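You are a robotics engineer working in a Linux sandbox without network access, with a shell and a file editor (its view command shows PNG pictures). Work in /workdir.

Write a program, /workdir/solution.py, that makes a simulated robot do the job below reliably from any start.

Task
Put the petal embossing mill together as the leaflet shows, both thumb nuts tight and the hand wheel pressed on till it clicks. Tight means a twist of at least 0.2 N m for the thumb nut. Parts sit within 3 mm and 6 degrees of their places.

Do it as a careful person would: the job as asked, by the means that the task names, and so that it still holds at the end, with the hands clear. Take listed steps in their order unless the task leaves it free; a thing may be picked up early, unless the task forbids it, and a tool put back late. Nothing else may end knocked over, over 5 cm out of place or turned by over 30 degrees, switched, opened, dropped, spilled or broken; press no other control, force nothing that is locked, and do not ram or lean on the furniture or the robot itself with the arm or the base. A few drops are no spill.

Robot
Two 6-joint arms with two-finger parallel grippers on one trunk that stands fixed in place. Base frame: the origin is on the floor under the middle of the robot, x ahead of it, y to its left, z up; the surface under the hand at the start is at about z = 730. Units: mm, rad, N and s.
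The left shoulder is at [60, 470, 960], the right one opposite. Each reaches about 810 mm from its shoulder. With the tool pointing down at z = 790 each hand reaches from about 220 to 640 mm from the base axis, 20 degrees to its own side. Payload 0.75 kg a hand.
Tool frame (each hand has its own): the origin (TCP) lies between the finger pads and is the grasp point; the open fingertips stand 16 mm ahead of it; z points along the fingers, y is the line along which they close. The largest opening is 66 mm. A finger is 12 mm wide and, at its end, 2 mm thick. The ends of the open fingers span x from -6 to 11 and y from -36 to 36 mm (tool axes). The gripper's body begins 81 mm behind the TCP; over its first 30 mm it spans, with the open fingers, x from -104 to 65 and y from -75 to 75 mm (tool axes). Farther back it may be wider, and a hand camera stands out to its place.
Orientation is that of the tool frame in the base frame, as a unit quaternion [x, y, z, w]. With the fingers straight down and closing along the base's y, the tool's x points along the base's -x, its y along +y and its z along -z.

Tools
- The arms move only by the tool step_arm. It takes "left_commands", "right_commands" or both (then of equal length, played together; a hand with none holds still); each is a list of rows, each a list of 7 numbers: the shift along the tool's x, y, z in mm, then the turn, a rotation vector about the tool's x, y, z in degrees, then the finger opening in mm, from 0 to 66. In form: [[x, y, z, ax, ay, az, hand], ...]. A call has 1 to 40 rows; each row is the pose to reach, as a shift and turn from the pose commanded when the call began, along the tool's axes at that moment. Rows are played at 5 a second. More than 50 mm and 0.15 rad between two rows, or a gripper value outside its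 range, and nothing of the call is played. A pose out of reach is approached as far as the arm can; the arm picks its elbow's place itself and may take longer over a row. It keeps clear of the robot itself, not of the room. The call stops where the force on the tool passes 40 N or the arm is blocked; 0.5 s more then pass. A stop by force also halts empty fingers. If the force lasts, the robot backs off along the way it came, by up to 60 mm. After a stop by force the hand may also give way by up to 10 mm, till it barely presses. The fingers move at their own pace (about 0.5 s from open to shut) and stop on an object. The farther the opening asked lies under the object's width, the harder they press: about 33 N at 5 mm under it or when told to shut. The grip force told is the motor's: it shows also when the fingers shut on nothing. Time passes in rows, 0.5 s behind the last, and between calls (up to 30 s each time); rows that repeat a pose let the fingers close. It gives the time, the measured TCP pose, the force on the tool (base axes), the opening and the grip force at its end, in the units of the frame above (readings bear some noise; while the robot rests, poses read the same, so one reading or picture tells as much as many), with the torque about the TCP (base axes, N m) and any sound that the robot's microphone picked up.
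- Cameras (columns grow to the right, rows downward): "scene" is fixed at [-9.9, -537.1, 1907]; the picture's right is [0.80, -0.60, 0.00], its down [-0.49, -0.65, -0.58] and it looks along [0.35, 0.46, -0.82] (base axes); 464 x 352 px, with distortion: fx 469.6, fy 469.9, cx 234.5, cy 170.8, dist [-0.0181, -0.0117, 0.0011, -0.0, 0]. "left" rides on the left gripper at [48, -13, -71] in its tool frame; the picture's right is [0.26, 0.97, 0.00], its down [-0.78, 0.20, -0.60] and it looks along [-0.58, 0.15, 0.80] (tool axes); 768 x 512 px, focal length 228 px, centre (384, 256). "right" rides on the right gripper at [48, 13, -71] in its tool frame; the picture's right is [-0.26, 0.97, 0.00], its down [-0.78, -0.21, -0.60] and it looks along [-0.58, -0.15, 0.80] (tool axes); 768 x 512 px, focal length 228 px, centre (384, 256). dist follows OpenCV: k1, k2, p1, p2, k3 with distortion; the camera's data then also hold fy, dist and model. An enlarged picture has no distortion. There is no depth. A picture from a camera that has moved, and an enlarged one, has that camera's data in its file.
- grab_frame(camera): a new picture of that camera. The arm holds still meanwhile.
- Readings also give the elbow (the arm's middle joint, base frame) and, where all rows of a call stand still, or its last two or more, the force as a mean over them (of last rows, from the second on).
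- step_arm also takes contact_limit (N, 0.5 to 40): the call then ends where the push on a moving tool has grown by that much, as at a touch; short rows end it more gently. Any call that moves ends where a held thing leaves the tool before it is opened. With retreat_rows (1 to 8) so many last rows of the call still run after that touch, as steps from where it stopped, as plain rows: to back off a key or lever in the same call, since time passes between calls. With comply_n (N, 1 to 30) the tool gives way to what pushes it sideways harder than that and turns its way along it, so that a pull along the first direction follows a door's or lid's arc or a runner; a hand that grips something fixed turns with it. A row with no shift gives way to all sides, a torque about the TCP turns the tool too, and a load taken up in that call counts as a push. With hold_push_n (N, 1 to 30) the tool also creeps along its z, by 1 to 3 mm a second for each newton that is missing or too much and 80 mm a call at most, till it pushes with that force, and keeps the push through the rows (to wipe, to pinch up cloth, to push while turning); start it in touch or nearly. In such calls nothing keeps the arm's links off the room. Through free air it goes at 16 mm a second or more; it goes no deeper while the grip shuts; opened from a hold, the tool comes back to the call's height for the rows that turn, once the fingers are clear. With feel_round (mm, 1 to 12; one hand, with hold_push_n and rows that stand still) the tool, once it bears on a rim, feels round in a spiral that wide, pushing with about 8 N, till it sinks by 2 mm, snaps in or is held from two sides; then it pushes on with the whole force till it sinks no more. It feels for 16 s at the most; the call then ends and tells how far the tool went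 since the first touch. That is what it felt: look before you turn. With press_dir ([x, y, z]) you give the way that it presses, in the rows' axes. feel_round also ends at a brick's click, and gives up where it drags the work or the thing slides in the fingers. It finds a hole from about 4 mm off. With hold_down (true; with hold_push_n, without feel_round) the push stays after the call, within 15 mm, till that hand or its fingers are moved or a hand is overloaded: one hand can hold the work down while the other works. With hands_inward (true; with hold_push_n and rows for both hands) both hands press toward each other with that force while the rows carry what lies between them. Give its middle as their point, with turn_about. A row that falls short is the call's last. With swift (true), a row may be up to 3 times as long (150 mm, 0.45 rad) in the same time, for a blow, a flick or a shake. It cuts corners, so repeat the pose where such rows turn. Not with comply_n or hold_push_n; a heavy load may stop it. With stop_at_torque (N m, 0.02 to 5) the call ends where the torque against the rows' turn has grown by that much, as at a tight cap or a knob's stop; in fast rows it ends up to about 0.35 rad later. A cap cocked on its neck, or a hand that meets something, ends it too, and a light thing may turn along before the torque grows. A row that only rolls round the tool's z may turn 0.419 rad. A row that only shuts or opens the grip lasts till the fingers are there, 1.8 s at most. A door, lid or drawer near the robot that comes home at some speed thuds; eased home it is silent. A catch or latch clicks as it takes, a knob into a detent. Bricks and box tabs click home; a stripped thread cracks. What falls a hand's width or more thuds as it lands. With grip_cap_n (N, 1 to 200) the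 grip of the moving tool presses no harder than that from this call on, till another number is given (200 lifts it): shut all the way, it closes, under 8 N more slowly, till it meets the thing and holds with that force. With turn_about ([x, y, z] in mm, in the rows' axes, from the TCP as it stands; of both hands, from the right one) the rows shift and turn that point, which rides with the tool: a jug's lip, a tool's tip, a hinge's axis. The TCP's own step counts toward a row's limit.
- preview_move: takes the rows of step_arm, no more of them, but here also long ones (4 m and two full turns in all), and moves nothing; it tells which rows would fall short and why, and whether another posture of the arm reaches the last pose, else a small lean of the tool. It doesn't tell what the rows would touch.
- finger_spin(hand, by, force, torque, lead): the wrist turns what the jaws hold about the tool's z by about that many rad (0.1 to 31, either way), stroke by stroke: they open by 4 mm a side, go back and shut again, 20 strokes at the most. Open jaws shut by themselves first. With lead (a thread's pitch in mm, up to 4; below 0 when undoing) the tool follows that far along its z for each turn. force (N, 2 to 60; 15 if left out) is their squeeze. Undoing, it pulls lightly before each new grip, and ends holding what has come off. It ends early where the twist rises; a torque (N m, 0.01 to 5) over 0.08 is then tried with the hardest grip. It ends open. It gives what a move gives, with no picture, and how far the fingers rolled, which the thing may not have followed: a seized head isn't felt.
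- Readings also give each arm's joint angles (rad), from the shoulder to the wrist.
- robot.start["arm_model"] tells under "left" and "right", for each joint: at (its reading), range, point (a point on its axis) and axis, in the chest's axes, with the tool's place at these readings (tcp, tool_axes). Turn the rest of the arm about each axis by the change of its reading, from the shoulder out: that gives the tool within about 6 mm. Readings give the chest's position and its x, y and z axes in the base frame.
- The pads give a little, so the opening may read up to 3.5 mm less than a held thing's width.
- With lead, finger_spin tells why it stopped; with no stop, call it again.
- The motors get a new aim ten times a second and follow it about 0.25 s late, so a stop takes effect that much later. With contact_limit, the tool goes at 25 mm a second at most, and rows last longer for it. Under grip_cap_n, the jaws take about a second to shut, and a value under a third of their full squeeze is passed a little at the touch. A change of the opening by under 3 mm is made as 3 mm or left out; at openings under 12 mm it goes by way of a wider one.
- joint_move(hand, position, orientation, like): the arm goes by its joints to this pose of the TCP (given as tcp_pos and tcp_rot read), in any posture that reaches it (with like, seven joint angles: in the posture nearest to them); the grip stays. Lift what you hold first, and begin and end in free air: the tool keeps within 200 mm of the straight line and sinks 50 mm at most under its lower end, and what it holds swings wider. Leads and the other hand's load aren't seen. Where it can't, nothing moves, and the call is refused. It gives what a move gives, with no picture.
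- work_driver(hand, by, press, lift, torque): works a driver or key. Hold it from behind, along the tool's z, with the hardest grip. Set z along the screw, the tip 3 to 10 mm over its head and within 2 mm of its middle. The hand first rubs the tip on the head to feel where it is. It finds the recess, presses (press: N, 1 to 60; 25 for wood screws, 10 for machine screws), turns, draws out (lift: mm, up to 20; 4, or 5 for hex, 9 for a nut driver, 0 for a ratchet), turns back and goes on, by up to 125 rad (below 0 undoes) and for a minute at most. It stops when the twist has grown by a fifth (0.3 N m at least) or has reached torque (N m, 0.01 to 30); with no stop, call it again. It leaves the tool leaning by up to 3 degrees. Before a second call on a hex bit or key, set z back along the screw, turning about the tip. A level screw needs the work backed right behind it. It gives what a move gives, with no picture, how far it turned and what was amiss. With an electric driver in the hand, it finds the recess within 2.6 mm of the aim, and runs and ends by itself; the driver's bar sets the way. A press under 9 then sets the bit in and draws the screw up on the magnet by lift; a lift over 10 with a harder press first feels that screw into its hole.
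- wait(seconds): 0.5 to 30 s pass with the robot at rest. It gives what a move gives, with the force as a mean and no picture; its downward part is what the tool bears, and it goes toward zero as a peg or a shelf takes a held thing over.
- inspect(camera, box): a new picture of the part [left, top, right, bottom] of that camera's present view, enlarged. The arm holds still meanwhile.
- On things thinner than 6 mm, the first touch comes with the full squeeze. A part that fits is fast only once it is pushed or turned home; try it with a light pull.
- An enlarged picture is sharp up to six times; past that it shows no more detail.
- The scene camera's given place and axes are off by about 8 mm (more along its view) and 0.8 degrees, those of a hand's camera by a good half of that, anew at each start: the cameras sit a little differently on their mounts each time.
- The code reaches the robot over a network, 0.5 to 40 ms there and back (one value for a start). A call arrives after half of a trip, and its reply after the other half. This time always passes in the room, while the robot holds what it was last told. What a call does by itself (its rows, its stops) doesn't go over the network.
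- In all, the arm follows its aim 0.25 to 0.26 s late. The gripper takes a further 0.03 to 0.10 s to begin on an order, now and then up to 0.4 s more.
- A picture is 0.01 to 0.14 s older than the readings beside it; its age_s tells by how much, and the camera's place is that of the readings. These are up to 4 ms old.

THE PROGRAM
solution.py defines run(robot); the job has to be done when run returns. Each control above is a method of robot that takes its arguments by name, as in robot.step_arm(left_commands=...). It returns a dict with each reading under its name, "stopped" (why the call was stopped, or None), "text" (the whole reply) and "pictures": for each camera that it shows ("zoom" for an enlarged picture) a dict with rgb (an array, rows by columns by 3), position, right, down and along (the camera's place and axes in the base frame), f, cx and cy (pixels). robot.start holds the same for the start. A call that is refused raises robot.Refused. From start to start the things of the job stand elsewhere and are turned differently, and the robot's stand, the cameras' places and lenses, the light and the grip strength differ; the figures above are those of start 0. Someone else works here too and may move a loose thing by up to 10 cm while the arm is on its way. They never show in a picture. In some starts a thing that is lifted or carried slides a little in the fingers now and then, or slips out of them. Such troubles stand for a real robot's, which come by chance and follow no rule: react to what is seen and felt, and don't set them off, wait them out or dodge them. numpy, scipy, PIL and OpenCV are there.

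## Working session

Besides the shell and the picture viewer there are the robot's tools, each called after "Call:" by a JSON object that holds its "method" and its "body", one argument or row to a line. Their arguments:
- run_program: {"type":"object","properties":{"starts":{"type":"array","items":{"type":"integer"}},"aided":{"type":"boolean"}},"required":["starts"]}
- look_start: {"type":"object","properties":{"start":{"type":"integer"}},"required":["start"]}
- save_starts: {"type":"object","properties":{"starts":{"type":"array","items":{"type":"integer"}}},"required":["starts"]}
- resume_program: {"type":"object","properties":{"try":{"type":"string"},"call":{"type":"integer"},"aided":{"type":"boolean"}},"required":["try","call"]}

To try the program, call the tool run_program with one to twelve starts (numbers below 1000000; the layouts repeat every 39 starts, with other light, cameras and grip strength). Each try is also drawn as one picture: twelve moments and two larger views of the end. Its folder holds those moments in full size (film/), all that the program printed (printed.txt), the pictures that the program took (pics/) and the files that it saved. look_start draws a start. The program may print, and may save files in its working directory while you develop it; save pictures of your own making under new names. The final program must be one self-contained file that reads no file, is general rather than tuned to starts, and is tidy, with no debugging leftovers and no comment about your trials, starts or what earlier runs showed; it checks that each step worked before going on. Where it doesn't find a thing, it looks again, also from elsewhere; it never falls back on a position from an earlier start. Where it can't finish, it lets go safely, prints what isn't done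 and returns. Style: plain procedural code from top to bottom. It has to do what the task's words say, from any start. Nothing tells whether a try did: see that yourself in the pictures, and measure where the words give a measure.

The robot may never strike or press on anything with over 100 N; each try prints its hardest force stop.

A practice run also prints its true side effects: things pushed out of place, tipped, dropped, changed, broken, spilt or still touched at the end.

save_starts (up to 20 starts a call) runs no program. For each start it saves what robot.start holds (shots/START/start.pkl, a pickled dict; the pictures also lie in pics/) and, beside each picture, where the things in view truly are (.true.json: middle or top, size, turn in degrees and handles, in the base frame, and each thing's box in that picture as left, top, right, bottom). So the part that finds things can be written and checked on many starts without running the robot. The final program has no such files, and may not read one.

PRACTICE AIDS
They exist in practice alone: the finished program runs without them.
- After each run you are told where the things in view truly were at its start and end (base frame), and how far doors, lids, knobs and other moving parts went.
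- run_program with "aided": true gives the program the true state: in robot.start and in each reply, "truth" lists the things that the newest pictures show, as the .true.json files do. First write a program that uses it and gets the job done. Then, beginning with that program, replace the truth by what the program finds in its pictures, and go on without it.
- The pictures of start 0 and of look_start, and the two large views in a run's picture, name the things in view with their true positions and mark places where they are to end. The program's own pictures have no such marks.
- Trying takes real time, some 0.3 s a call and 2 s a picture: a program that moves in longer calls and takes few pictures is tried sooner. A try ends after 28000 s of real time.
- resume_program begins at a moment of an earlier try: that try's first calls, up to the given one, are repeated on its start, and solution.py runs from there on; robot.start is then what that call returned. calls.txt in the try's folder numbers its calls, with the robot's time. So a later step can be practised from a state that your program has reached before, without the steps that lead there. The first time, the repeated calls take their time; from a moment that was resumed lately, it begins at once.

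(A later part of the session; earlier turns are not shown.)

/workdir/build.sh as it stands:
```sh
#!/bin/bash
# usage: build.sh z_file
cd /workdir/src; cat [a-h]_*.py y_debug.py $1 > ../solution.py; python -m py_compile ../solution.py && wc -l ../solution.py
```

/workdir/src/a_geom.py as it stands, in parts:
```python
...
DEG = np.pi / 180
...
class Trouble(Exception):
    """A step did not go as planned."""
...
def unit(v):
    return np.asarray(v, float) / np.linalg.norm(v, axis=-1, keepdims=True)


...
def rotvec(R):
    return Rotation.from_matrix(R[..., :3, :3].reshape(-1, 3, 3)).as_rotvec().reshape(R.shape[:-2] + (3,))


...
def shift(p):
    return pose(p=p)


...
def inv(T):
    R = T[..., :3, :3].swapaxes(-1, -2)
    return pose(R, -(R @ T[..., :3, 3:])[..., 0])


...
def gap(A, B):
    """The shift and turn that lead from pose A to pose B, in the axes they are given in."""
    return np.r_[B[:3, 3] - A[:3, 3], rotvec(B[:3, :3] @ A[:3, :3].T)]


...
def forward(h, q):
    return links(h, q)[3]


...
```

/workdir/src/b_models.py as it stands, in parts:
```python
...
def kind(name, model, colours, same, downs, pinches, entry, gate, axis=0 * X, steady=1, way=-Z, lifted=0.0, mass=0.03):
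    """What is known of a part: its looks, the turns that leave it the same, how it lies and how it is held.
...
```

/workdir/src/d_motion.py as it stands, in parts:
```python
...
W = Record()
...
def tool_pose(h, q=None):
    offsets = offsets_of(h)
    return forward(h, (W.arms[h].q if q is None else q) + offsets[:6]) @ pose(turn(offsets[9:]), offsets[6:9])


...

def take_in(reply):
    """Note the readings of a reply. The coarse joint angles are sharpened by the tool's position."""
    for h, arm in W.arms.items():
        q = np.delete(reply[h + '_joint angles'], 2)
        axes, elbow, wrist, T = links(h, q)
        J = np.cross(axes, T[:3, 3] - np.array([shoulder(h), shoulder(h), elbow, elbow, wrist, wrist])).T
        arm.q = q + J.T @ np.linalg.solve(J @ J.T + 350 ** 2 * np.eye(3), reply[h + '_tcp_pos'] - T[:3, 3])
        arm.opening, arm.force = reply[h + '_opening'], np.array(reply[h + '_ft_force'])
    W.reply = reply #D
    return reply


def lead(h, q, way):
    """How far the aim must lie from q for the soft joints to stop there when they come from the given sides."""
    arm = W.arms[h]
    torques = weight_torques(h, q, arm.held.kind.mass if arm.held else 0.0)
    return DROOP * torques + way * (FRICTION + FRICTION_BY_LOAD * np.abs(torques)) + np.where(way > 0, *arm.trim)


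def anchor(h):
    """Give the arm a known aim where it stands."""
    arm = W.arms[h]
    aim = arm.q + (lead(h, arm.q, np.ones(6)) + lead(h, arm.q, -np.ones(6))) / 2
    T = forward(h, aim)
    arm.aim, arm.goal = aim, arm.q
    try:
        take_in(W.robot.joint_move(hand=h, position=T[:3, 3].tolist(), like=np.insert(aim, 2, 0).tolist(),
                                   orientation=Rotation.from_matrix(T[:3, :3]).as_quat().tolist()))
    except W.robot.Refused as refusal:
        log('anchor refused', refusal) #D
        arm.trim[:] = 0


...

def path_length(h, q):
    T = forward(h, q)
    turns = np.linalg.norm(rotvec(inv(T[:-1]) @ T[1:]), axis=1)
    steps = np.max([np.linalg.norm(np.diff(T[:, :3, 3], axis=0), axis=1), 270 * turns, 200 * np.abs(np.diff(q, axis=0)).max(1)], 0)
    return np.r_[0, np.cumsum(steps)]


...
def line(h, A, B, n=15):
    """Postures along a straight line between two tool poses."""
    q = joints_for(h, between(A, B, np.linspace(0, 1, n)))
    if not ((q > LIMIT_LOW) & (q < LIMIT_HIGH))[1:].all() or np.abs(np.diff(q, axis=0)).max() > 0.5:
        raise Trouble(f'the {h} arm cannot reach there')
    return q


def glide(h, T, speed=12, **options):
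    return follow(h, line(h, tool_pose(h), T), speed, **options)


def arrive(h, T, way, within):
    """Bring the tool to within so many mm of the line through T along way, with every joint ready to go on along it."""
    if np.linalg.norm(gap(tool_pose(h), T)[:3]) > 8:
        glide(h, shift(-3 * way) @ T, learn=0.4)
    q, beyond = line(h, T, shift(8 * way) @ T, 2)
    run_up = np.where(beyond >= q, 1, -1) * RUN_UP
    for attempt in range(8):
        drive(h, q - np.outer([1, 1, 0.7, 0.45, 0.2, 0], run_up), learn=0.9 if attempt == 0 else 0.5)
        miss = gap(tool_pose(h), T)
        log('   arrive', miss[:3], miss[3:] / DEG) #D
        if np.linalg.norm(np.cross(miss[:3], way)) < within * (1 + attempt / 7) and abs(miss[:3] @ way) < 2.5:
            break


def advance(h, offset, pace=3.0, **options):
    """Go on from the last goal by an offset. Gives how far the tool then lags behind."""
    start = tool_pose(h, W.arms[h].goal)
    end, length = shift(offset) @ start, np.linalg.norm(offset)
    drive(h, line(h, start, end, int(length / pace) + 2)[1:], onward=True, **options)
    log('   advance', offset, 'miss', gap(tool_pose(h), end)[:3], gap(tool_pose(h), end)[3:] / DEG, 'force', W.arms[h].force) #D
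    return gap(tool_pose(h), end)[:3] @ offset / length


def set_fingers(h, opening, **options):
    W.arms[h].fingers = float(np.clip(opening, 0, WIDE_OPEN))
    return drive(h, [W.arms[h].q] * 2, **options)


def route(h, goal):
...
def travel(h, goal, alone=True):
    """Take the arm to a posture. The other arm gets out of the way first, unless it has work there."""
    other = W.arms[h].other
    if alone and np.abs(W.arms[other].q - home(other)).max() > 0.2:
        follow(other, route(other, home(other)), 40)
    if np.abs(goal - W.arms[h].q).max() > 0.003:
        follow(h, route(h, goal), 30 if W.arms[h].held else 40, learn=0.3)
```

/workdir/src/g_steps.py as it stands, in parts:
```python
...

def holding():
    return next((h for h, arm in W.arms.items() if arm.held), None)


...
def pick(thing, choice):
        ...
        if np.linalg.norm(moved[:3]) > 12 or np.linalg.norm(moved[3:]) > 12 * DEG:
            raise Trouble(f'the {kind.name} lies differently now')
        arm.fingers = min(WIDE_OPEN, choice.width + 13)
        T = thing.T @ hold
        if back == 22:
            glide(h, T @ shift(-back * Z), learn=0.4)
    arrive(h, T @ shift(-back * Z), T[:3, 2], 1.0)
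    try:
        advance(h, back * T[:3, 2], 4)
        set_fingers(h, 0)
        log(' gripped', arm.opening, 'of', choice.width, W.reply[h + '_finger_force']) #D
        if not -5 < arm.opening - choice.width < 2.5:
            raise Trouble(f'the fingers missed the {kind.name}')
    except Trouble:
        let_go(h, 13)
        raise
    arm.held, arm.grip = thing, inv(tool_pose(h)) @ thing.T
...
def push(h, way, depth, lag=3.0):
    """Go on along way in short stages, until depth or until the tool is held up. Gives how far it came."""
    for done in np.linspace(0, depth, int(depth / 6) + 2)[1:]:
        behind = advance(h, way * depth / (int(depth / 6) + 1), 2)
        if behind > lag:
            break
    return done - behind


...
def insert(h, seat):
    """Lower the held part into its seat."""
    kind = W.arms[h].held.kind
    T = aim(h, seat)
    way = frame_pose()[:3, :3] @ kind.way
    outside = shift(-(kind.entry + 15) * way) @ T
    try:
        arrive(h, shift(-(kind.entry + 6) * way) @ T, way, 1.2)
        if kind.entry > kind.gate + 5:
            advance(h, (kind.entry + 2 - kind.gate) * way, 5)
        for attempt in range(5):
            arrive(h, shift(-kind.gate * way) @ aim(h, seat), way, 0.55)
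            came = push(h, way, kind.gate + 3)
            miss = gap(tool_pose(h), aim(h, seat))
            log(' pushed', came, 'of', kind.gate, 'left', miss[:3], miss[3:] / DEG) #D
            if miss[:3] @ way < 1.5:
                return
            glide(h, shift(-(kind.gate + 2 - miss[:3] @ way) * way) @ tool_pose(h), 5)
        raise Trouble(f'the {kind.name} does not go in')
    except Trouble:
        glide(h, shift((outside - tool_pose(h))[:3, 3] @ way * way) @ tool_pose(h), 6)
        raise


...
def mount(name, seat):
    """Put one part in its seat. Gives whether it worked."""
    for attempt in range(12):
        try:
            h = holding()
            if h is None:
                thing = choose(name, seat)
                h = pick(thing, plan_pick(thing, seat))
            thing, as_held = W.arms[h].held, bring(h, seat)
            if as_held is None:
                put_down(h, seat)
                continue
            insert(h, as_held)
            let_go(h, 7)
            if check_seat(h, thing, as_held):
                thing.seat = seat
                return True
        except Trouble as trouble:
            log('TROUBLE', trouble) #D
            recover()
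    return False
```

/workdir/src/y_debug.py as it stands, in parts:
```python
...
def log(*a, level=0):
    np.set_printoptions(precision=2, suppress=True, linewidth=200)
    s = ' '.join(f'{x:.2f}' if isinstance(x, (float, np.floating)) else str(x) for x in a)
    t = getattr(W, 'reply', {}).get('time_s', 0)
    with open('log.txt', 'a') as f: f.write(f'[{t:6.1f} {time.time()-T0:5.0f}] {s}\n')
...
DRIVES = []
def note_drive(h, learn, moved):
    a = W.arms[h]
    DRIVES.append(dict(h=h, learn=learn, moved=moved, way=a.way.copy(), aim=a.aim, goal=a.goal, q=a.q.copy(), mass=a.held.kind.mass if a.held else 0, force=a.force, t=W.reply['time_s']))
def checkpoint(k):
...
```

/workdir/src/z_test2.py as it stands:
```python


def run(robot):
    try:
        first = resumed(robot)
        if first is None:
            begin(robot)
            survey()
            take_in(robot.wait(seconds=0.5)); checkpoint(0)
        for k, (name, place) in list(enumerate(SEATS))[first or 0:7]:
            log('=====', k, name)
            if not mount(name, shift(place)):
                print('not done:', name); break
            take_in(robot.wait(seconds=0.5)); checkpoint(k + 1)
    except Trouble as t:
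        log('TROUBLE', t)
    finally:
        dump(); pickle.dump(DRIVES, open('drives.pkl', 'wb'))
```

View /tmp/p.png

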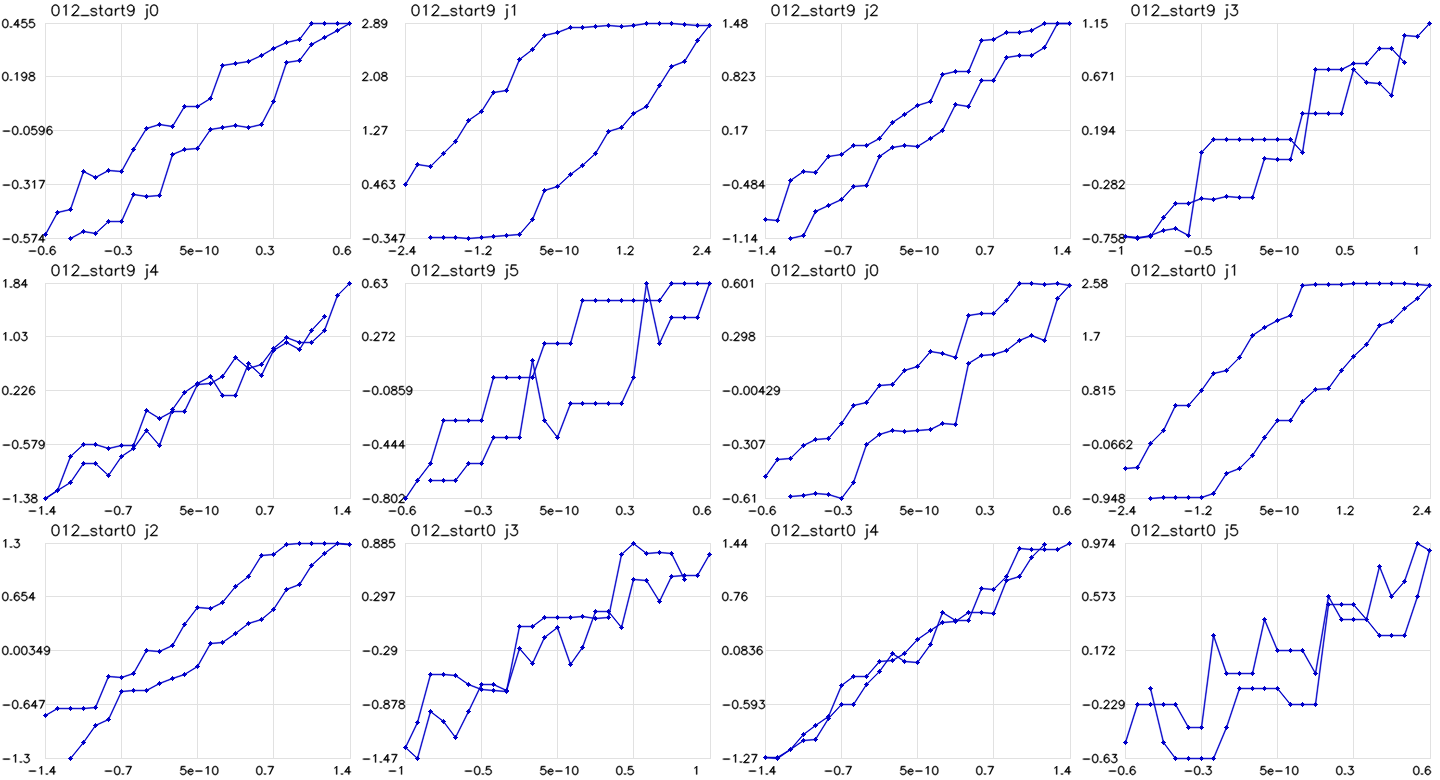

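```bash
cd /workdir
python - <<'EOF'
p='/workdir/src/d_motion.py'; s=open(p).read()
old=s[s.index("DROOP = "):s.index("def take_in")]
s=s.replace(old,'''DROOP = np.array([0, -0.17, -0.04, -1.0, -0.8, 0]) * DEG
FRICTION = np.array([0.11, 0.6, 0.31, 0.15, 0.07, 0.13]) * DEG
FRICTION_BY_LOAD = np.array([0, 0.066, 0, 0, 0, 0]) * DEG
RUN_UP = np.array([0.2, 0.6, 0.4, 0.3, 0.3, 0.3]) * DEG


''')
old=s[s.index("def anchor("):s.index("def path_length")]
s=s.replace(old,'''def command(h, aim):
    """Send the joints to an aim. This is the more exact way to move, and it leaves the aim known."""
    T = forward(h, aim)
    try:
        reply = W.robot.joint_move(hand=h, position=T[:3, 3].tolist(), like=np.insert(aim, 2, 0).tolist(),
                                   orientation=Rotation.from_matrix(T[:3, :3]).as_quat().tolist())
    except W.robot.Refused as refusal:
        raise Trouble(f'the {h} arm cannot move so: {refusal}')
    W.arms[h].aim = aim
    return take_in(reply)


def anchor(h):
    """Let the arm rest where it stands."""
    arm = W.arms[h]
    arm.goal = arm.q
    command(h, arm.q + (lead(h, arm.q, np.ones(6)) + lead(h, arm.q, -np.ones(6))) / 2)


def check_stop(h, reply):
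    if reply['stopped']:
        log('stopped', reply['text']) #D
        anchor(h)
        raise Trouble(f'the {h} arm was stopped: {reply["stopped"]}')


def step(h, q, way, learn=0.0):
    """A short move to the posture q, each joint going the given way. The allowance learns this share of the miss."""
    arm = W.arms[h]
    arm.goal, arm.way = q, way
    check_stop(h, command(h, q + lead(h, q, way)))
    note_drive(h, learn) #D
    arm.trim += learn * np.clip(q - arm.q, -0.6 * DEG, 0.6 * DEG) * np.array([way > 0, way < 0])


def drive(h, path, **options):
    """Take the arm through the postures of path, one a row, making up for droop and friction."""
    arm = W.arms[h]
    aims, last, moved = [arm.aim], arm.q, np.zeros(6, bool)
    for q in path:
        going = np.abs(q - last) > 0.02 * DEG
        arm.way, last, moved = np.where(going, np.sign(q - last), arm.way), np.where(going, q, last), moved | going
        aim = np.where(moved, last + lead(h, last, arm.way), arm.aim)
        row = gap(forward(h, aims[-1]), forward(h, aim))
        n = int(max(np.linalg.norm(row[:3]) / 46, np.linalg.norm(row[3:]) / 0.14)) + 1
        aims += list(np.linspace(aims[-1], aim, n + 1)[1:])
    for k in range(1, len(aims), 40):
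        steps = inv(forward(h, arm.aim)) @ forward(h, np.array(aims[k:k + 40]))
        rows = np.c_[steps[:, :3, 3], rotvec(steps) / DEG, np.full(len(steps), arm.fingers)]
        reply = take_in(W.robot.step_arm(**{h + '_commands': rows.tolist()}, **options))
        arm.aim, arm.goal = aims[k:k + 40][-1], last
        check_stop(h, reply)
    return reply


''')
old=s[s.index("def arrive("):s.index("def set_fingers")]
s=s.replace(old,'''def arrive(h, T, way, within):
    """Bring the tool to within so many mm of the line through T along way, with every joint ready to go on along it."""
    if np.linalg.norm(gap(tool_pose(h), T)[:3]) > 16:
        glide(h, shift(-6 * way) @ T)
    q, beyond = line(h, T, shift(8 * way) @ T, 2)
    sides = np.where(beyond >= q, 1, -1)
    for attempt in range(6):
        run_up = q - sides * RUN_UP
        back = np.where(np.abs(run_up - W.arms[h].q) > 0.1 * DEG, np.sign(run_up - W.arms[h].q), -sides)
        step(h, run_up, back, 0.6 * (attempt > 0))
        step(h, q, sides, 0.6 if attempt > 1 else 0.9)
        miss = gap(tool_pose(h), T)
        log('   arrive', miss[:3], miss[3:] / DEG) #D
        if np.linalg.norm(np.cross(miss[:3], way)) < within * (1 + attempt / 7) and abs(miss[:3] @ way) < 1 + within:
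            break


def advance(h, offset):
    """Go on from the last goal by a short offset. Gives how far the tool then lags behind."""
    arm = W.arms[h]
    end = shift(offset) @ tool_pose(h, arm.goal)
    before, q = line(h, shift(-unit(offset)) @ end, end, 2)
    step(h, q, np.where(np.abs(q - before) > 0.003 * DEG, np.sign(q - before), arm.way))
    log('   advance', offset, 'miss', gap(tool_pose(h), end)[:3], gap(tool_pose(h), end)[3:] / DEG, 'force', arm.force) #D
    return gap(tool_pose(h), end)[:3] @ unit(offset)


''')
s=s.replace(", learn=0.3)",")")
open(p,'w').write(s)
p='/workdir/src/g_steps.py'; s=open(p).read()
s=s.replace(", learn=0.4)",")").replace("advance(h, back * T[:3, 2], 4)","push(h, T[:3, 2], back)")
s=s.replace("advance(h, way * depth / (int(depth / 6) + 1), 2)","advance(h, way * depth / (int(depth / 6.1) + 1))").replace("np.linspace(0, depth, int(depth / 6) + 2)","np.linspace(0, depth, int(depth / 6.1) + 2)")
s=s.replace("            advance(h, (kind.entry + 2 - kind.gate) * way, 5)\n","            glide(h, shift(-(kind.gate + 4) * way) @ T, 7)\n")
s=s.replace("for attempt in range(12):","for attempt in range(ATTEMPTS):").replace("for attempt in range(5):","for attempt in range(3):")
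s=s.replace("def holding():","ATTEMPTS = 4\n\n\ndef holding():")
open(p,'w').write(s)
p='/workdir/src/y_debug.py'; s=open(p).read()
s=s.replace("def note_drive(h, learn, moved):","def note_drive(h, learn):").replace(" moved=moved,","")
open(p,'w').write(s)
EOF
./build.sh z_test2.py; grep "found\|holder\|gone" runs/010_start12/log.txt | sed 's/  */ /g'; grep -v "arrive\|advance\|show\|frame\|grip" runs/010_start7/log.txt | sed -n '/===== 1/,$p' | head -30 | cut -c1-150;  grep advance runs/010_start7/log.txt | awk -F'force' '{print $2, $1}' | tr -d '[]' | awk '{f=sqrt($1*$1+$2*$2+$3*$3); if(f>19) print}' | head
```

```text
1677 ../solution.py
[ 55.2 76] found feed table [621.09 249.58 761.3 ] up [-0.08 -0.69 0.72] yaw 83.71
[ 55.2 78] found pressure block [291.74 33.71 745.43] up [-0. -0. 1.] yaw -141.16
[ 55.2 80] found bearing block [272.93 -70.52 751.78] up [-0.02 -0. 1. ] yaw 70.50
[ 55.2 82] found bearing block [604.94 211.68 742.61] up [-0.76 0.65 -0.01] yaw -1.79
[ 61.8 89] found rubber roller [288.23 363.3 763.37] up [-0.09 0.01 1. ] yaw 0.15
[ 61.8 94] found bridge plate [469.78 352.84 753.02] up [ 0.02 -0. 1. ] yaw 0.43
[ 71.7 105] found hand wheel [ 450.93 -252.99 778.74] up [-0.07 0.03 1. ] yaw 0.47
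[ 71.7 106] found brass roller [ 293.22 -209.26 763.95] up [-0.09 0. 1. ] yaw 0.32
[ 71.7 108] found thumb nut [417.27 -46.31 748.84] up [-0. 0.01 1. ] yaw -45.00
[ 71.7 108] holder at [ 471.46 -128.35 751.77] 557.34
[ 79.2 117] found thumb nut [217.94 182.3 748.83] up [0.01 0. 1. ] yaw 105.00
[ 79.2 119] found pressure block [258.79 89.08 745.78] up [-0. 0. 1.] yaw -62.28
[ 157.3   224] ===== 1 bearing block
[ 157.3   224] direct bearing block ('left', np.float64(0.5021800654121812)) seat [0.43  inf]
[ 157.3   224] pick plan left 0.50 width 19.10 tool z [ 0.13  0.02 -0.99] x [-0.98 -0.14 -0.13] q [ 0.26  0.47  2.03 -0.13  0.54  0.52]
[ 163.8   233]  seen again [ 0.54 -0.93  0.66] [ 0.35 -0.3  -0.08]
[ 165.4   236]  seen again [-0.13 -0.02  0.34] [-0.    0.04  0.02]
[ 172.4   246] bring 0.49 tool z [ 0.13 -0.   -0.99] x [-0.99  0.01 -0.13] q [ 0.79  0.78  1.16 -0.13  1.12  0.86]
[ 188.9   278]  pushed 8.47 of 56 left [ -1.14   1.19 -47.57] [-0.13 -0.41 -0.1 ]
[ 208.9   317]  pushed 54.13 of 56 left [ 0.24  0.45 -1.85] [-0.02 -0.61 -0.17]
[ 229.0   353]  pushed 53.82 of 56 left [-0.12  0.53 -2.22] [ 0.16 -0.52 -0.41]
[ 241.9   376]  pushed 8.75 of 56 left [  0.22  -0.13 -47.13] [ 0.05 -0.28  0.34]
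[ 261.9   417]  pushed 53.69 of 56 left [ 0.12  0.78 -2.33] [-0.14 -0.29 -0.16]
[ 266.4   425] TROUBLE the bearing block does not go in
[ 267.4   426] bring 0.47 tool z [ 0.14 -0.   -0.99] x [-0.99  0.   -0.14] q [ 0.8   0.78  1.16 -0.14  1.12  0.88]
[ 291.9   473]  pushed 53.77 of 56 left [ 0.2   0.38 -2.18] [-0.78 -0.17 -1.4 ]
[ 301.2   492]  pushed 8.63 of 56 left [ -0.91   0.98 -47.56] [-0.01 -0.28  0.21]
[ 319.5   528]  pushed 53.73 of 56 left [-0.52  0.63 -2.06] [-0.24 -0.7  -0.2 ]
[ 336.0   562]  pushed 53.93 of 56 left [ 0.45  0.6  -1.93] [-0.03 -0.42 -0.24]
[ 356.1   604]  pushed 53.98 of 56 left [ 0.23  0.68 -2.11] [-0.05 -0.26 -0.21]
[ 360.6   614] TROUBLE the bearing block does not go in
[ 361.6   615] bring 0.47 tool z [ 0.14 -0.   -0.99] x [-0.99  0.   -0.14] q [ 0.8   0.78  1.16 -0.14  1.12  0.88]
[ 379.8   653]  pushed 49.81 of 56 left [-0.02 -0.08 -6.12] [-0.94 -0.65 -1.36]
[ 399.7   690]  pushed 54.10 of 56 left [ 0.3   0.76 -2.23] [-0.8  -0.27 -1.23]
[ 418.1   725]  pushed 53.89 of 56 left [ 0.24  0.65 -2.08] [-0.21 -0.57 -0.28]
[ 437.1   763]  pushed 50.05 of 56 left [ 0.1   0.04 -5.95] [-0.86 -0.42 -1.38]
[ 455.2   801]  pushed 53.94 of 56 left [ 0.09  0.59 -2.17] [-0.35 -0.35 -0.3 ]
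[ 459.8   809] TROUBLE the bearing block does not go in
[ 460.8   810] bring 0.47 tool z [ 0.14 -0.   -0.99] x [-0.99  0.   -0.14] q [ 0.8   0.78  1.16 -0.14  1.12  0.88]
[ 478.2   846]  pushed 53.99 of 56 left [ 0.03  0.97 -1.91] [-1.07 -0.26 -1.2 ]
[ 485.9   864]  pushed 8.25 of 56 left [  0.86   0.84 -47.65] [-0.04 -0.11  0.07]
[ 511.0   916]  pushed 53.74 of 56 left [ 0.13  0.24 -2.2 ] [-0.81 -0.5  -1.36]
  9.4 -9.3 13.9  208.9   315    advance  0.   0.  -5.9 miss -0.79 -0.01 -4.87 -0.08  0.3  -0.24 
 10.  -8.7 14.8  356.1   602    advance  0.   0.  -5.9 miss -0.72  0.35 -5.02 -0.1   0.41 -0.06 
 10.5 -9.3 14.5  626.7  1173    advance  0.   0.  -5.9 miss -0.89  0.15 -5.09 -0.04  0.41 -0.01 
  9.2 -8.3 14.7  839.8  1663    advance  0.   0.  -5.9 miss -0.87  0.38 -5.17 -0.03  0.52 -0.05 
 10.4 -9.3 14.2 1144.1  2372    advance  0.   0.  -5.9 miss -0.59 -0.35 -5.28 -0.07  0.48  0.03 
```

```bash
cd /workdir; ls; wc -l src/*; cat build.sh; cat src/a_geom.py src/b_models.py
```

```text
__pycache__
build.sh
dev
pics
runs
shots
solution.py
src
start0
  141 src/a_geom.py
  249 src/b_models.py
  180 src/c_vision.py
  271 src/d_motion.py
  383 src/e_world.py
  168 src/f_plan.py
  223 src/g_steps.py
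   44 src/y_debug.py
   38 src/z_exp4.py
   41 src/z_exp5.py
   39 src/z_exp6.py
   23 src/z_test1.py
   18 src/z_test2.py
 1818 total
#!/bin/bash
# usage: build.sh z_file
cd /workdir/src; cat [a-h]_*.py y_debug.py $1 > ../solution.py; python -m py_compile ../solution.py && wc -l ../solution.py
"""Assembles the petal embossing mill with two arms, guided by the hand cameras.

Every part has an edge model that is fitted to the pictures. The frame serves as the
calibration target for the arms, a grasp search finds a way from where a part lies to
its seat, and the last millimetres are steered by seeing part and frame in one picture.
Mill coordinates: origin on the board under the rollers, x away from the feed socket,
y along the rollers away from the hand wheel. Units: mm, rad, N.
"""
from types import SimpleNamespace as Record

import cv2
import numpy as np
from scipy.spatial import ConvexHull
from scipy.spatial.transform import Rotation

DEG = np.pi / 180
X, Y, Z = np.eye(3)


class Trouble(Exception):
    """A step did not go as planned."""


# ---------------------------------------------------------------- poses

def unit(v):
    return np.asarray(v, float) / np.linalg.norm(v, axis=-1, keepdims=True)


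def turn(v):
    """Rotation matrices from rotation vectors."""
    v = np.asarray(v, float)
    return Rotation.from_rotvec(v.reshape(-1, 3)).as_matrix().reshape(v.shape + (3,))


def rotvec(R):
    return Rotation.from_matrix(R[..., :3, :3].reshape(-1, 3, 3)).as_rotvec().reshape(R.shape[:-2] + (3,))


def pose(R=np.eye(3), p=np.zeros(3)):
    T = np.zeros(np.broadcast_shapes(np.shape(R)[:-2], np.shape(p)[:-1]) + (4, 4))
    T[..., :3, :3], T[..., :3, 3], T[..., 3, 3] = R, p, 1
    return T


def shift(p):
    return pose(p=p)


def spin(v):
    return pose(turn(v))


def inv(T):
    R = T[..., :3, :3].swapaxes(-1, -2)
    return pose(R, -(R @ T[..., :3, 3:])[..., 0])


def carry(T, points):
    return np.asarray(points, float) @ T[..., :3, :3].swapaxes(-1, -2) + T[..., None, :3, 3]


def nudge(T, d, centre):
    """T turned by d[3:] about a centre and shifted by d[:3]."""
    R = turn(d[3:])
    return pose(R, centre - R @ centre + d[:3]) @ T


def gap(A, B):
    """The shift and turn that lead from pose A to pose B, in the axes they are given in."""
    return np.r_[B[:3, 3] - A[:3, 3], rotvec(B[:3, :3] @ A[:3, :3].T)]


def between(A, B, s):
    d, s = gap(A, B), np.asarray(s, float)[..., None]
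    return pose(turn(s * d[3:]) @ A[:3, :3], A[:3, 3] + s * d[:3])


def align(a, b):
    """The shortest turn from direction a to direction b."""
    c = np.cross(a, b)
    return turn(c / (np.linalg.norm(c) + 1e-12) * np.arctan2(np.linalg.norm(c), a @ b))


def pointing(yaw, tilt=0.0, roll=0.0):
    """Tool axes with the fingers down, leaning by tilt toward the compass direction yaw."""
    return turn(np.multiply.outer(yaw, Z)) @ turn(np.multiply.outer(np.pi - tilt, Y)) @ turn(np.multiply.outer(roll, Z))


# ---------------------------------------------------------------- arm kinematics

SIDE = {'left': 1, 'right': -1}
UPPER, FORE, HAND, KINK = 305.9, 300.0, 199.7, 0.1974
LIMIT_LOW = np.array([-3.03, -1.79, 0.3, -3.03, 0.04, -3.04])
LIMIT_HIGH = np.array([3.03, 1.215, 3.08, 3.03, 2.18, 3.04])
JOINT_LOW = LIMIT_LOW + [0.1, 0.1, 0.22, 0.1, 0.15, 0.1]
JOINT_HIGH = LIMIT_HIGH - [0.1, 0.03, 0.1, 0.1, 0.08, 0.1]
CAMERA_MOUNT = {'left': pose(turn(np.array([-31.16, -23.98, 72.4]) * DEG), [48.0, -12.6, -70.8]),
                'right': pose(turn(np.array([-25.69, -33.39, 100.79]) * DEG), [48.0, 12.9, -70.6])}


def shoulder(h):
    return np.array([60.0, 470.0 * SIDE[h], 960.0])


def links(h, q):
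    """Joint axes, elbow, wrist and tool pose for joint angles q."""
    s, q = SIDE[h], np.moveaxis(np.asarray(q, float), -1, 0)[..., None]
    waist = turn(-s * q[0] * Z)
    upper = waist @ turn((q[1] + KINK) * Y)
    fore = upper @ turn((q[2] - KINK) * Y) @ turn(-s * q[3] * Z)
    tool = fore @ turn(q[4] * Y) @ turn(-s * q[5] * Z)
    elbow = shoulder(h) + UPPER * upper[..., 2]
    wrist = elbow + FORE * fore[..., 2]
    axes = np.stack([-s * waist[..., 2], waist[..., 1], waist[..., 1], -s * fore[..., 2], fore[..., 1], -s * tool[..., 2]], -2)
    return axes, elbow, wrist, pose(tool, wrist + HAND * tool[..., 2])


def forward(h, q):
    return links(h, q)[3]


def backward(h, T):
    """Joint angles for tool poses; out of reach, the elbow comes out straight."""
    s = SIDE[h]
    w = T[..., :3, 3] - HAND * T[..., :3, 2] - shoulder(h)
    bend = np.arccos(np.clip(((w * w).sum(-1) - UPPER ** 2 - FORE ** 2) / (2 * UPPER * FORE), -1, 1))
    azimuth = np.arctan2(w[..., 1], w[..., 0])
    lean = np.arctan2(np.hypot(w[..., 0], w[..., 1]), w[..., 2]) - np.arctan2(FORE * np.sin(bend), UPPER + FORE * np.cos(bend))
    M = turn(np.multiply.outer(-lean - bend, Y)) @ turn(np.multiply.outer(-azimuth, Z)) @ T[..., :3, :3]
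    return np.stack([-s * azimuth, lean - KINK, bend + KINK, -s * np.arctan2(M[..., 1, 2], M[..., 0, 2]),
                     np.arccos(np.clip(M[..., 2, 2], -1, 1)), -s * np.arctan2(M[..., 2, 1], -M[..., 2, 0])], -1)


def weight_torques(h, q, load=0.0):
    """Torques (N m) that the arm's weight and a load (kg) put on the joints."""
    axes, elbow, wrist, T = links(h, q)
    base = shoulder(h) + 0 * elbow
    pivots = np.stack([base, base, elbow, elbow, wrist, wrist], -2)
    masses = [(0.8, (base + elbow) / 2, 2), (0.9, (elbow + wrist) / 2, 3), (1.0, wrist + 80 * T[..., :3, 2], 6), (load, T[..., :3, 3], 6)]
    return sum(-0.00981 * m * np.cross(axes, at[..., None, :] - pivots)[..., 2] * (np.arange(6) < n) for m, at, n in masses)


# ---------------------------------------------------------------- shapes, built from convex pieces

def box(x0, x1, y0, y1, z0, z1):
    return np.array([[x, y, z] for x in (x0, x1) for y in (y0, y1) for z in (z0, z1)], float)


def ring(r, z, n=32, x=0.0, y=0.0):
    a = np.arange(n) * 2 * np.pi / n
    return np.c_[x + r * np.cos(a), y + r * np.sin(a), np.full(n, float(z))]


def lathe(profile, n=32, x=0.0, y=0.0):
    return np.vstack([ring(r, z, n, x, y) for r, z in profile])


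def prism(outline, axis, a, b):
    return np.vstack([np.insert(np.array(outline, float), axis, v, axis=1) for v in (a, b)])


def along_y(points):
    return points[:, [0, 2, 1]]


def distance(model, points):
    """How far points lie outside a shape; below zero inside it."""
    return np.maximum.reduceat(points @ model.planes[:, :3].T + model.planes[:, 3], model.first, axis=1).min(1)


def solid(pieces):
    planes = [np.unique(ConvexHull(P).equations.round(5), axis=0) for P in pieces]
    corners = np.vstack(pieces)
    low, high = corners.min(0), corners.max(0)
    return Record(pieces=pieces, planes=np.vstack(planes), first=np.cumsum([0] + [len(p) for p in planes[:-1]]),
                  corners=corners, low=low, high=high, centre=(low + high) / 2,
                  radius=np.linalg.norm(corners - (low + high) / 2, axis=1).max())


def shape(pieces, holes=(), step=1.5):
    """A solid with samples along its edges. Shallow edges count only where they form the outline."""
    model, rows = solid(pieces), []
    for P in pieces:
        hull = ConvexHull(P)
        for i, neighbours in enumerate(hull.neighbors):
            for corner, j in enumerate(neighbours):
                n1, n2 = hull.equations[i, :3], hull.equations[j, :3]
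                a, b = P[np.delete(hull.simplices[i], corner)]
                length = np.linalg.norm(b - a)
                if j > i and n1 @ n2 < 0.9999 and length > 0.3:
                    n = max(1, round(length / step))
                    rest = np.r_[(b - a) / length, n1, n2, n1 @ n2 > np.cos(20 * DEG), length / n]
                    rows.append(np.c_[a + np.outer((np.arange(n) + 0.5) / n, b - a), np.tile(rest, (n, 1))])
    E = np.vstack(rows)
    u, v = E[:, 6:9], np.cross(E[:, 3:6], E[:, 6:9])
    inside = sum(distance(model, E[:, :3] + 0.12 * (np.cos(a) * u + np.sin(a) * v)) < 0
                 for a in (np.arange(24) + 0.5) * np.pi / 12)
    E = E[(inside < 23) & ((inside != 12) | (E[:, 12] > 0))]
    for rim, normal in holes:
        chord = rim - np.roll(rim, 1, 0)
        rest = np.tile(np.r_[normal, normal, 0], (len(rim), 1))
        E = np.vstack([E, np.c_[rim - chord / 2, unit(chord), rest, np.linalg.norm(chord, axis=1)]])
    model.at, model.tangent, model.n1, model.n2 = E[:, :3], E[:, 3:6], E[:, 6:9], E[:, 9:12]
    model.shallow, model.length = E[:, 12] > 0, E[:, 13]
    model.skin = model.at[np.unique(np.round(model.at / 6), axis=0, return_index=True)[1]]
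    return model


CHEEK_Y, STUD_X, CHEEK_TOP, STUD_TOP = 62.2, 19.0, 114.1, 133.0


def frame_shape():
    arc = np.arange(0, 91, 15) * DEG
    corner = np.array([[np.cos(u) * np.cos(v), np.sin(u) * np.cos(v), np.sin(v)] for u in arc[::6] for v in arc])
    pieces = [np.vstack([[-14, 0, 6.85] + s * ([61.4, 73.4, 4.25] + 2.6 * corner) for s in box(-1, 1, -1, 1, -1, 1)])]
    for s in (1, -1):
        y0, y1 = s * (CHEEK_Y - 6), s * (CHEEK_Y + 6)
        pieces.append(box(-28, 28, y0, y1, 13.7, 50.9))
        for u in (1, -1):
            pieces.append(box(u * 5.4, u * 28, y0, y1, 50.9, 62.4))
            pieces.append(np.vstack([box(u * 10.05, u * 28, y0, y1, 62.4, 111),
                                     box(u * 12, u * 28, y0 + s * 1.45, y1 - s * 1.45, CHEEK_TOP, CHEEK_TOP)]))
        pieces.append(lathe([(2.9, CHEEK_TOP), (2.9, STUD_TOP - 0.8), (2.1, STUD_TOP)], 24, s * STUD_X, s * CHEEK_Y))
        wall = np.array([[0, 13.7], [0, 57.9], [-0.2, 57.9], [-4.06, 55.7], [-4.06, 13.7]])
        pieces.append(prism((wall + [8.35, 0]) * [s, 1] - [56.2, 0], 1, -14.45, 14.45))
        pieces.append(prism((wall + [14.45, 0]) * [s, 1], 0, -64.55, -47.85))
    return shape(pieces, step=2)


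def block_shape(height, notch=None):
    pieces = [prism([[s * 9.55, 0], [s * 9.55, height], [s * 6.4, height], [s * 6.4, 2.5], [s * 7.9, 0]], 0, u * 9.7, u * 14.1)
              for s in (1, -1) for u in (1, -1)]
    pieces.append(box(-9.7, 9.7, -9.55, 9.55, 0, notch or height))
    if notch:
        pieces += [prism([[u * 9.7, notch], [u * 5.38, notch], [u * 5.38, height - 2], [u * 6.9, height], [u * 9.7, height]],
                         1, -9.55, 9.55) for u in (1, -1)]
    return shape(pieces, step=1)


def roller_shape(radius, bevel, collar, long_end=None):
    pieces = [lathe([(radius - bevel, -35), (radius, -35 + bevel), (radius, 35 - bevel), (radius - bevel, 35)], 36)]
    for s, end in ((1, 73), (-1, long_end or 73)):
        pieces.append(lathe([(8, s * 35), (8, s * (collar - 0.5)), (7.5, s * collar)], 24))
        pieces.append(lathe([(5, s * collar), (5, s * (end - 1)), (4, s * end)], 24))
    if long_end:
        pieces.append(lathe([(7, -74), (7, -77)], 24))
    return shape([along_y(P) for P in pieces], step=2)


def nut_shape():
    return shape([lathe([(12.6, 5), (13.2, 5.6), (13.2, 14.4), (12.6, 15)]), lathe([(7, 0), (7, 5)])],
                 [(ring(3.35, 15, 24), Z), (ring(3.35, 0, 24), -Z)], step=1)


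def wheel_shape():
    return shape([along_y(lathe([(25.3, -31), (27.1, -29), (27.1, -18.2), (25.3, -16.2)], 48)),
                  along_y(lathe([(10, -16.2), (10, -0.8), (9.2, 0)]))], [(along_y(ring(r, 0, 24)), Y) for r in (6.8,)])


def feed_shape():
    return shape([box(-25.3, 25.3, -29, 29, 29.3, 33.9), box(-4.15, 4.15, -10, 10, 0, 29.3)]
                 + [box(-25.3, 25.3, s * 27.6, s * 29, 33.9, 42.4) for s in (1, -1)])


def bridge_shape():
    return shape([box(-28, 28, -76, 76, 0, 8)],
                 [(ring(4, z, 24, s * STUD_X, s * CHEEK_Y), n) for s in (1, -1) for z, n in ((8, Z), (0, -Z))], step=2)


# ---------------------------------------------------------------- the gripper, in tool axes

PAD = np.array([3.5, 0, 9.0])
FINGER = [np.array([[-0.7, 0, 14.1], [9.3, 0, 14.4], [-0.7, 1.6, 14.1], [9.3, 1.6, 14.4],
                    [-20, 5.4, -40], [19.9, 5.4, -40], [-20, 25.8, -40], [19.9, 25.8, -40]]),
          box(-21, 31, 5.4, 27, -81, -40)]
BODY = [box(-22, 32, -75, 75, -112, -81), box(36, 67, -30, 30, -92, -62), box(-108, -58, -24, 24, -135, -94),
        box(-60, 36, -30, 30, -200, -108)]


def finger_shape(opening, pieces=1):
    return shape([(P + [0, opening / 2 - 0.1, 0]) * [1, s, 1] for s in (1, -1) for P in FINGER[:pieces]], step=1.2)


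def gripper(opening, body_pieces):
    return solid([(P + [0, opening / 2, 0]) * [1, s, 1] for s in (1, -1) for P in FINGER] + BODY[:body_pieces])


def surface(corners, step):
    """Points spread over a piece whose eight corners are given as two rectangles."""
    counts = [int(np.ceil(np.abs(corners[k::2 * k] - corners[::2 * k]).max() / step)) + 1 for k in (4, 2, 1)]
    grid = np.stack(np.meshgrid(*[np.linspace(0, 1, n) for n in counts]), -1).reshape(-1, 3)
    grid = grid[((grid == 0) | (grid == 1)).any(1)]
    weights = np.prod([np.where(box(0, 1, 0, 1, 0, 1)[:, k], grid[:, k:k + 1], 1 - grid[:, k:k + 1]) for k in range(3)], 0)
    return weights @ corners


def finger_slice(z0, z1):
    ends = [FINGER[0][:4] + (FINGER[0][4:] - FINGER[0][:4]) * (14.2 - z) / 54.2 for z in (z0, z1)]
    return np.vstack(ends)


FINGER_SKIN = np.vstack([surface(finger_slice(15.5, -8), 4), surface(finger_slice(-13, -40), 9), surface(FINGER[1], 14)])
BODY_SKIN = np.vstack([surface(P, 21) for P in BODY])


def hand_skin(opening):
    """Points on the hand, and the room that each of them should have to spare."""
    finger = FINGER_SKIN + [0, opening / 2, 0]
    points = np.vstack([finger, finger * [1, -1, 1], BODY_SKIN])
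    return points, np.interp(points[:, 2], [-85, -40, 0], [7, 2.5, 0])


# ---------------------------------------------------------------- the parts

def turns_about(axis, n):
    return spin(np.outer(np.arange(n) * 2 * np.pi / n, axis))


def grasps(model, pinches):
    """Tool poses in the part's axes for pinches (point, closing axis, width, cost), from all sides."""
    poses, widths, costs = [], [], []
    for point, axis, width, cost in pinches:
        for way in (axis, -axis):
            across = np.roll(axis, 1)
            G = pose(np.c_[np.cross(way, across), way, across], point) @ turns_about(Y, 48) @ shift(-PAD)
            points, spare = hand_skin(width + 5)
            room = (distance(model, carry(G, points).reshape(-1, 3)).reshape(len(G), -1) - spare).min(1)
            G = G[room > 1]
            poses.append(G)
            widths += [width] * len(G)
            costs += [cost] * len(G)
    return np.concatenate(poses), np.array(widths), np.array(costs, float)


def resting(model, downs):
    """Poses in which the part lies on the plane z = 0, one for each face nearest to the given directions."""
    faces = ConvexHull(model.corners).equations
    chosen = [faces[np.argmax(faces[:, :3] @ unit(d))] for d in downs]
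    poses = [pose(align(f[:3] + 1e-7 * X, -Z), [0, 0, -f[3]]) for f in chosen]
    return np.array([shift(-carry(T, [model.centre])[0] * [1, 1, 0]) @ T for T in poses])


def kind(name, model, colours, same, downs, pinches, entry, gate, axis=0 * X, steady=1, way=-Z, lifted=0.0, mass=0.03):
    """What is known of a part: its looks, the turns that leave it the same, how it lies and how it is held.

    It goes into its seat along way: entry mm before the seat it is still clear of the mill, and from gate mm
    on it must be in line. A round part has an axis. So many of its rests are steady enough to lay it down in.
    On its holder it lies lifted mm high.
    """
    G, widths, costs = grasps(model, pinches)
    return Record(name=name, model=model, colours=colours, same=same, rests=resting(model, downs), grasps=G, widths=widths,
                  costs=costs, entry=entry, gate=gate, axis=axis, steady=steady, way=way, lifted=lifted, mass=mass)


def part_kinds():
    half = turns_about(Z, 2)
    round_y = turns_about(Y, 24)
    roller_pinches = [([0, y, 0], X, 33.2, abs(y) / 12) for y in (0, -12, 12)]
    sides = [-Z, Y, X, Z]
    kinds = [
        kind('rubber roller', roller_shape(16.7, 1, 55, 92), ('dark', 'pale'), round_y, [-Z], roller_pinches, 66, 17, Y,
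             lifted=7, mass=0.15),
        kind('bearing block', block_shape(33, 22.4), ('pale',), half, sides,
             [([0, 0, 16], Y, 19.1, 0), ([0, 0, 17], X, 28.2, 0.6), ([0, 0, 25], X, 28.2, 0.7), ([0, 7, 16.5], Z, 33, 1.5),
              ([0, -7, 16.5], Z, 33, 1.5)], 52, 56, steady=3),
        kind('brass roller', roller_shape(16.4, 0.3, 51.7), ('gold', 'pale'), np.concatenate([round_y, half[1] @ round_y]),
             [-Z], roller_pinches, 32, 15, Y, lifted=7, mass=0.3),
        kind('pressure block', block_shape(16), ('red',), half, sides,
             [([0, 0, 11.5], Y, 19.1, 0), ([0, 0, 10], X, 28.2, 0.6), ([0, 0, 8], Y, 19.1, 0.8), ([0, 0, 8], Z, 16, 1)],
             19, 23, steady=3),
        kind('bridge plate', bridge_shape(), ('pale',), half, [-Z],
             [([0, y, 4.5], X, 56, abs(y) / 15) for y in (0, -15, 15)] + [([0, 0, 7.5], X, 56, 2)], 19, 23, lifted=10, mass=0.15),
        kind('thumb nut', nut_shape(), ('gold',), turns_about(Z, 24), [-Z, Z, X], [([0, 0, 11], Y, 26.2, 0)], 11, 15, Z,
             steady=3, mass=0.05),
        kind('hand wheel', wheel_shape(), ('dark',), round_y, [-Y, -Z, Y - 0.9 * Z],
             [([0, -23.6, 0], X, 54.4, 0), ([0, -23.6, 20], Y, 14.8, 0.8)], 16, 20, Y, way=Y, lifted=7, mass=0.08),
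        kind('feed table', feed_shape(), ('pale',), half, [-Z, X - 0.7 * Z, Y - 0.7 * Z, Z],
             [([x, 0, 36], Y, 58, abs(x) / 20) for x in (0, -10)] + [([0, 0, 33], X, 50.6, 0.8)], 30, 34, mass=0.08)]
    return {k.name: k for k in kinds}


SEATS = [('rubber roller', [0, 0, 55.9]),
         ('bearing block', [0, CHEEK_Y, 62.4]), ('bearing block', [0, -CHEEK_Y, 62.4]),
         ('brass roller', [0, 0, 89.8]),
         ('pressure block', [0, CHEEK_Y, 95.4]), ('pressure block', [0, -CHEEK_Y, 95.4]),
         ('bridge plate', [0, 0, CHEEK_TOP]),
         ('thumb nut', [STUD_X, CHEEK_Y, CHEEK_TOP + 8]), ('thumb nut', [-STUD_X, -CHEEK_Y, CHEEK_TOP + 8]),
         ('hand wheel', [0, -77, 55.9]),
         ('feed table', [-56.2, 0, 28.6])]
```

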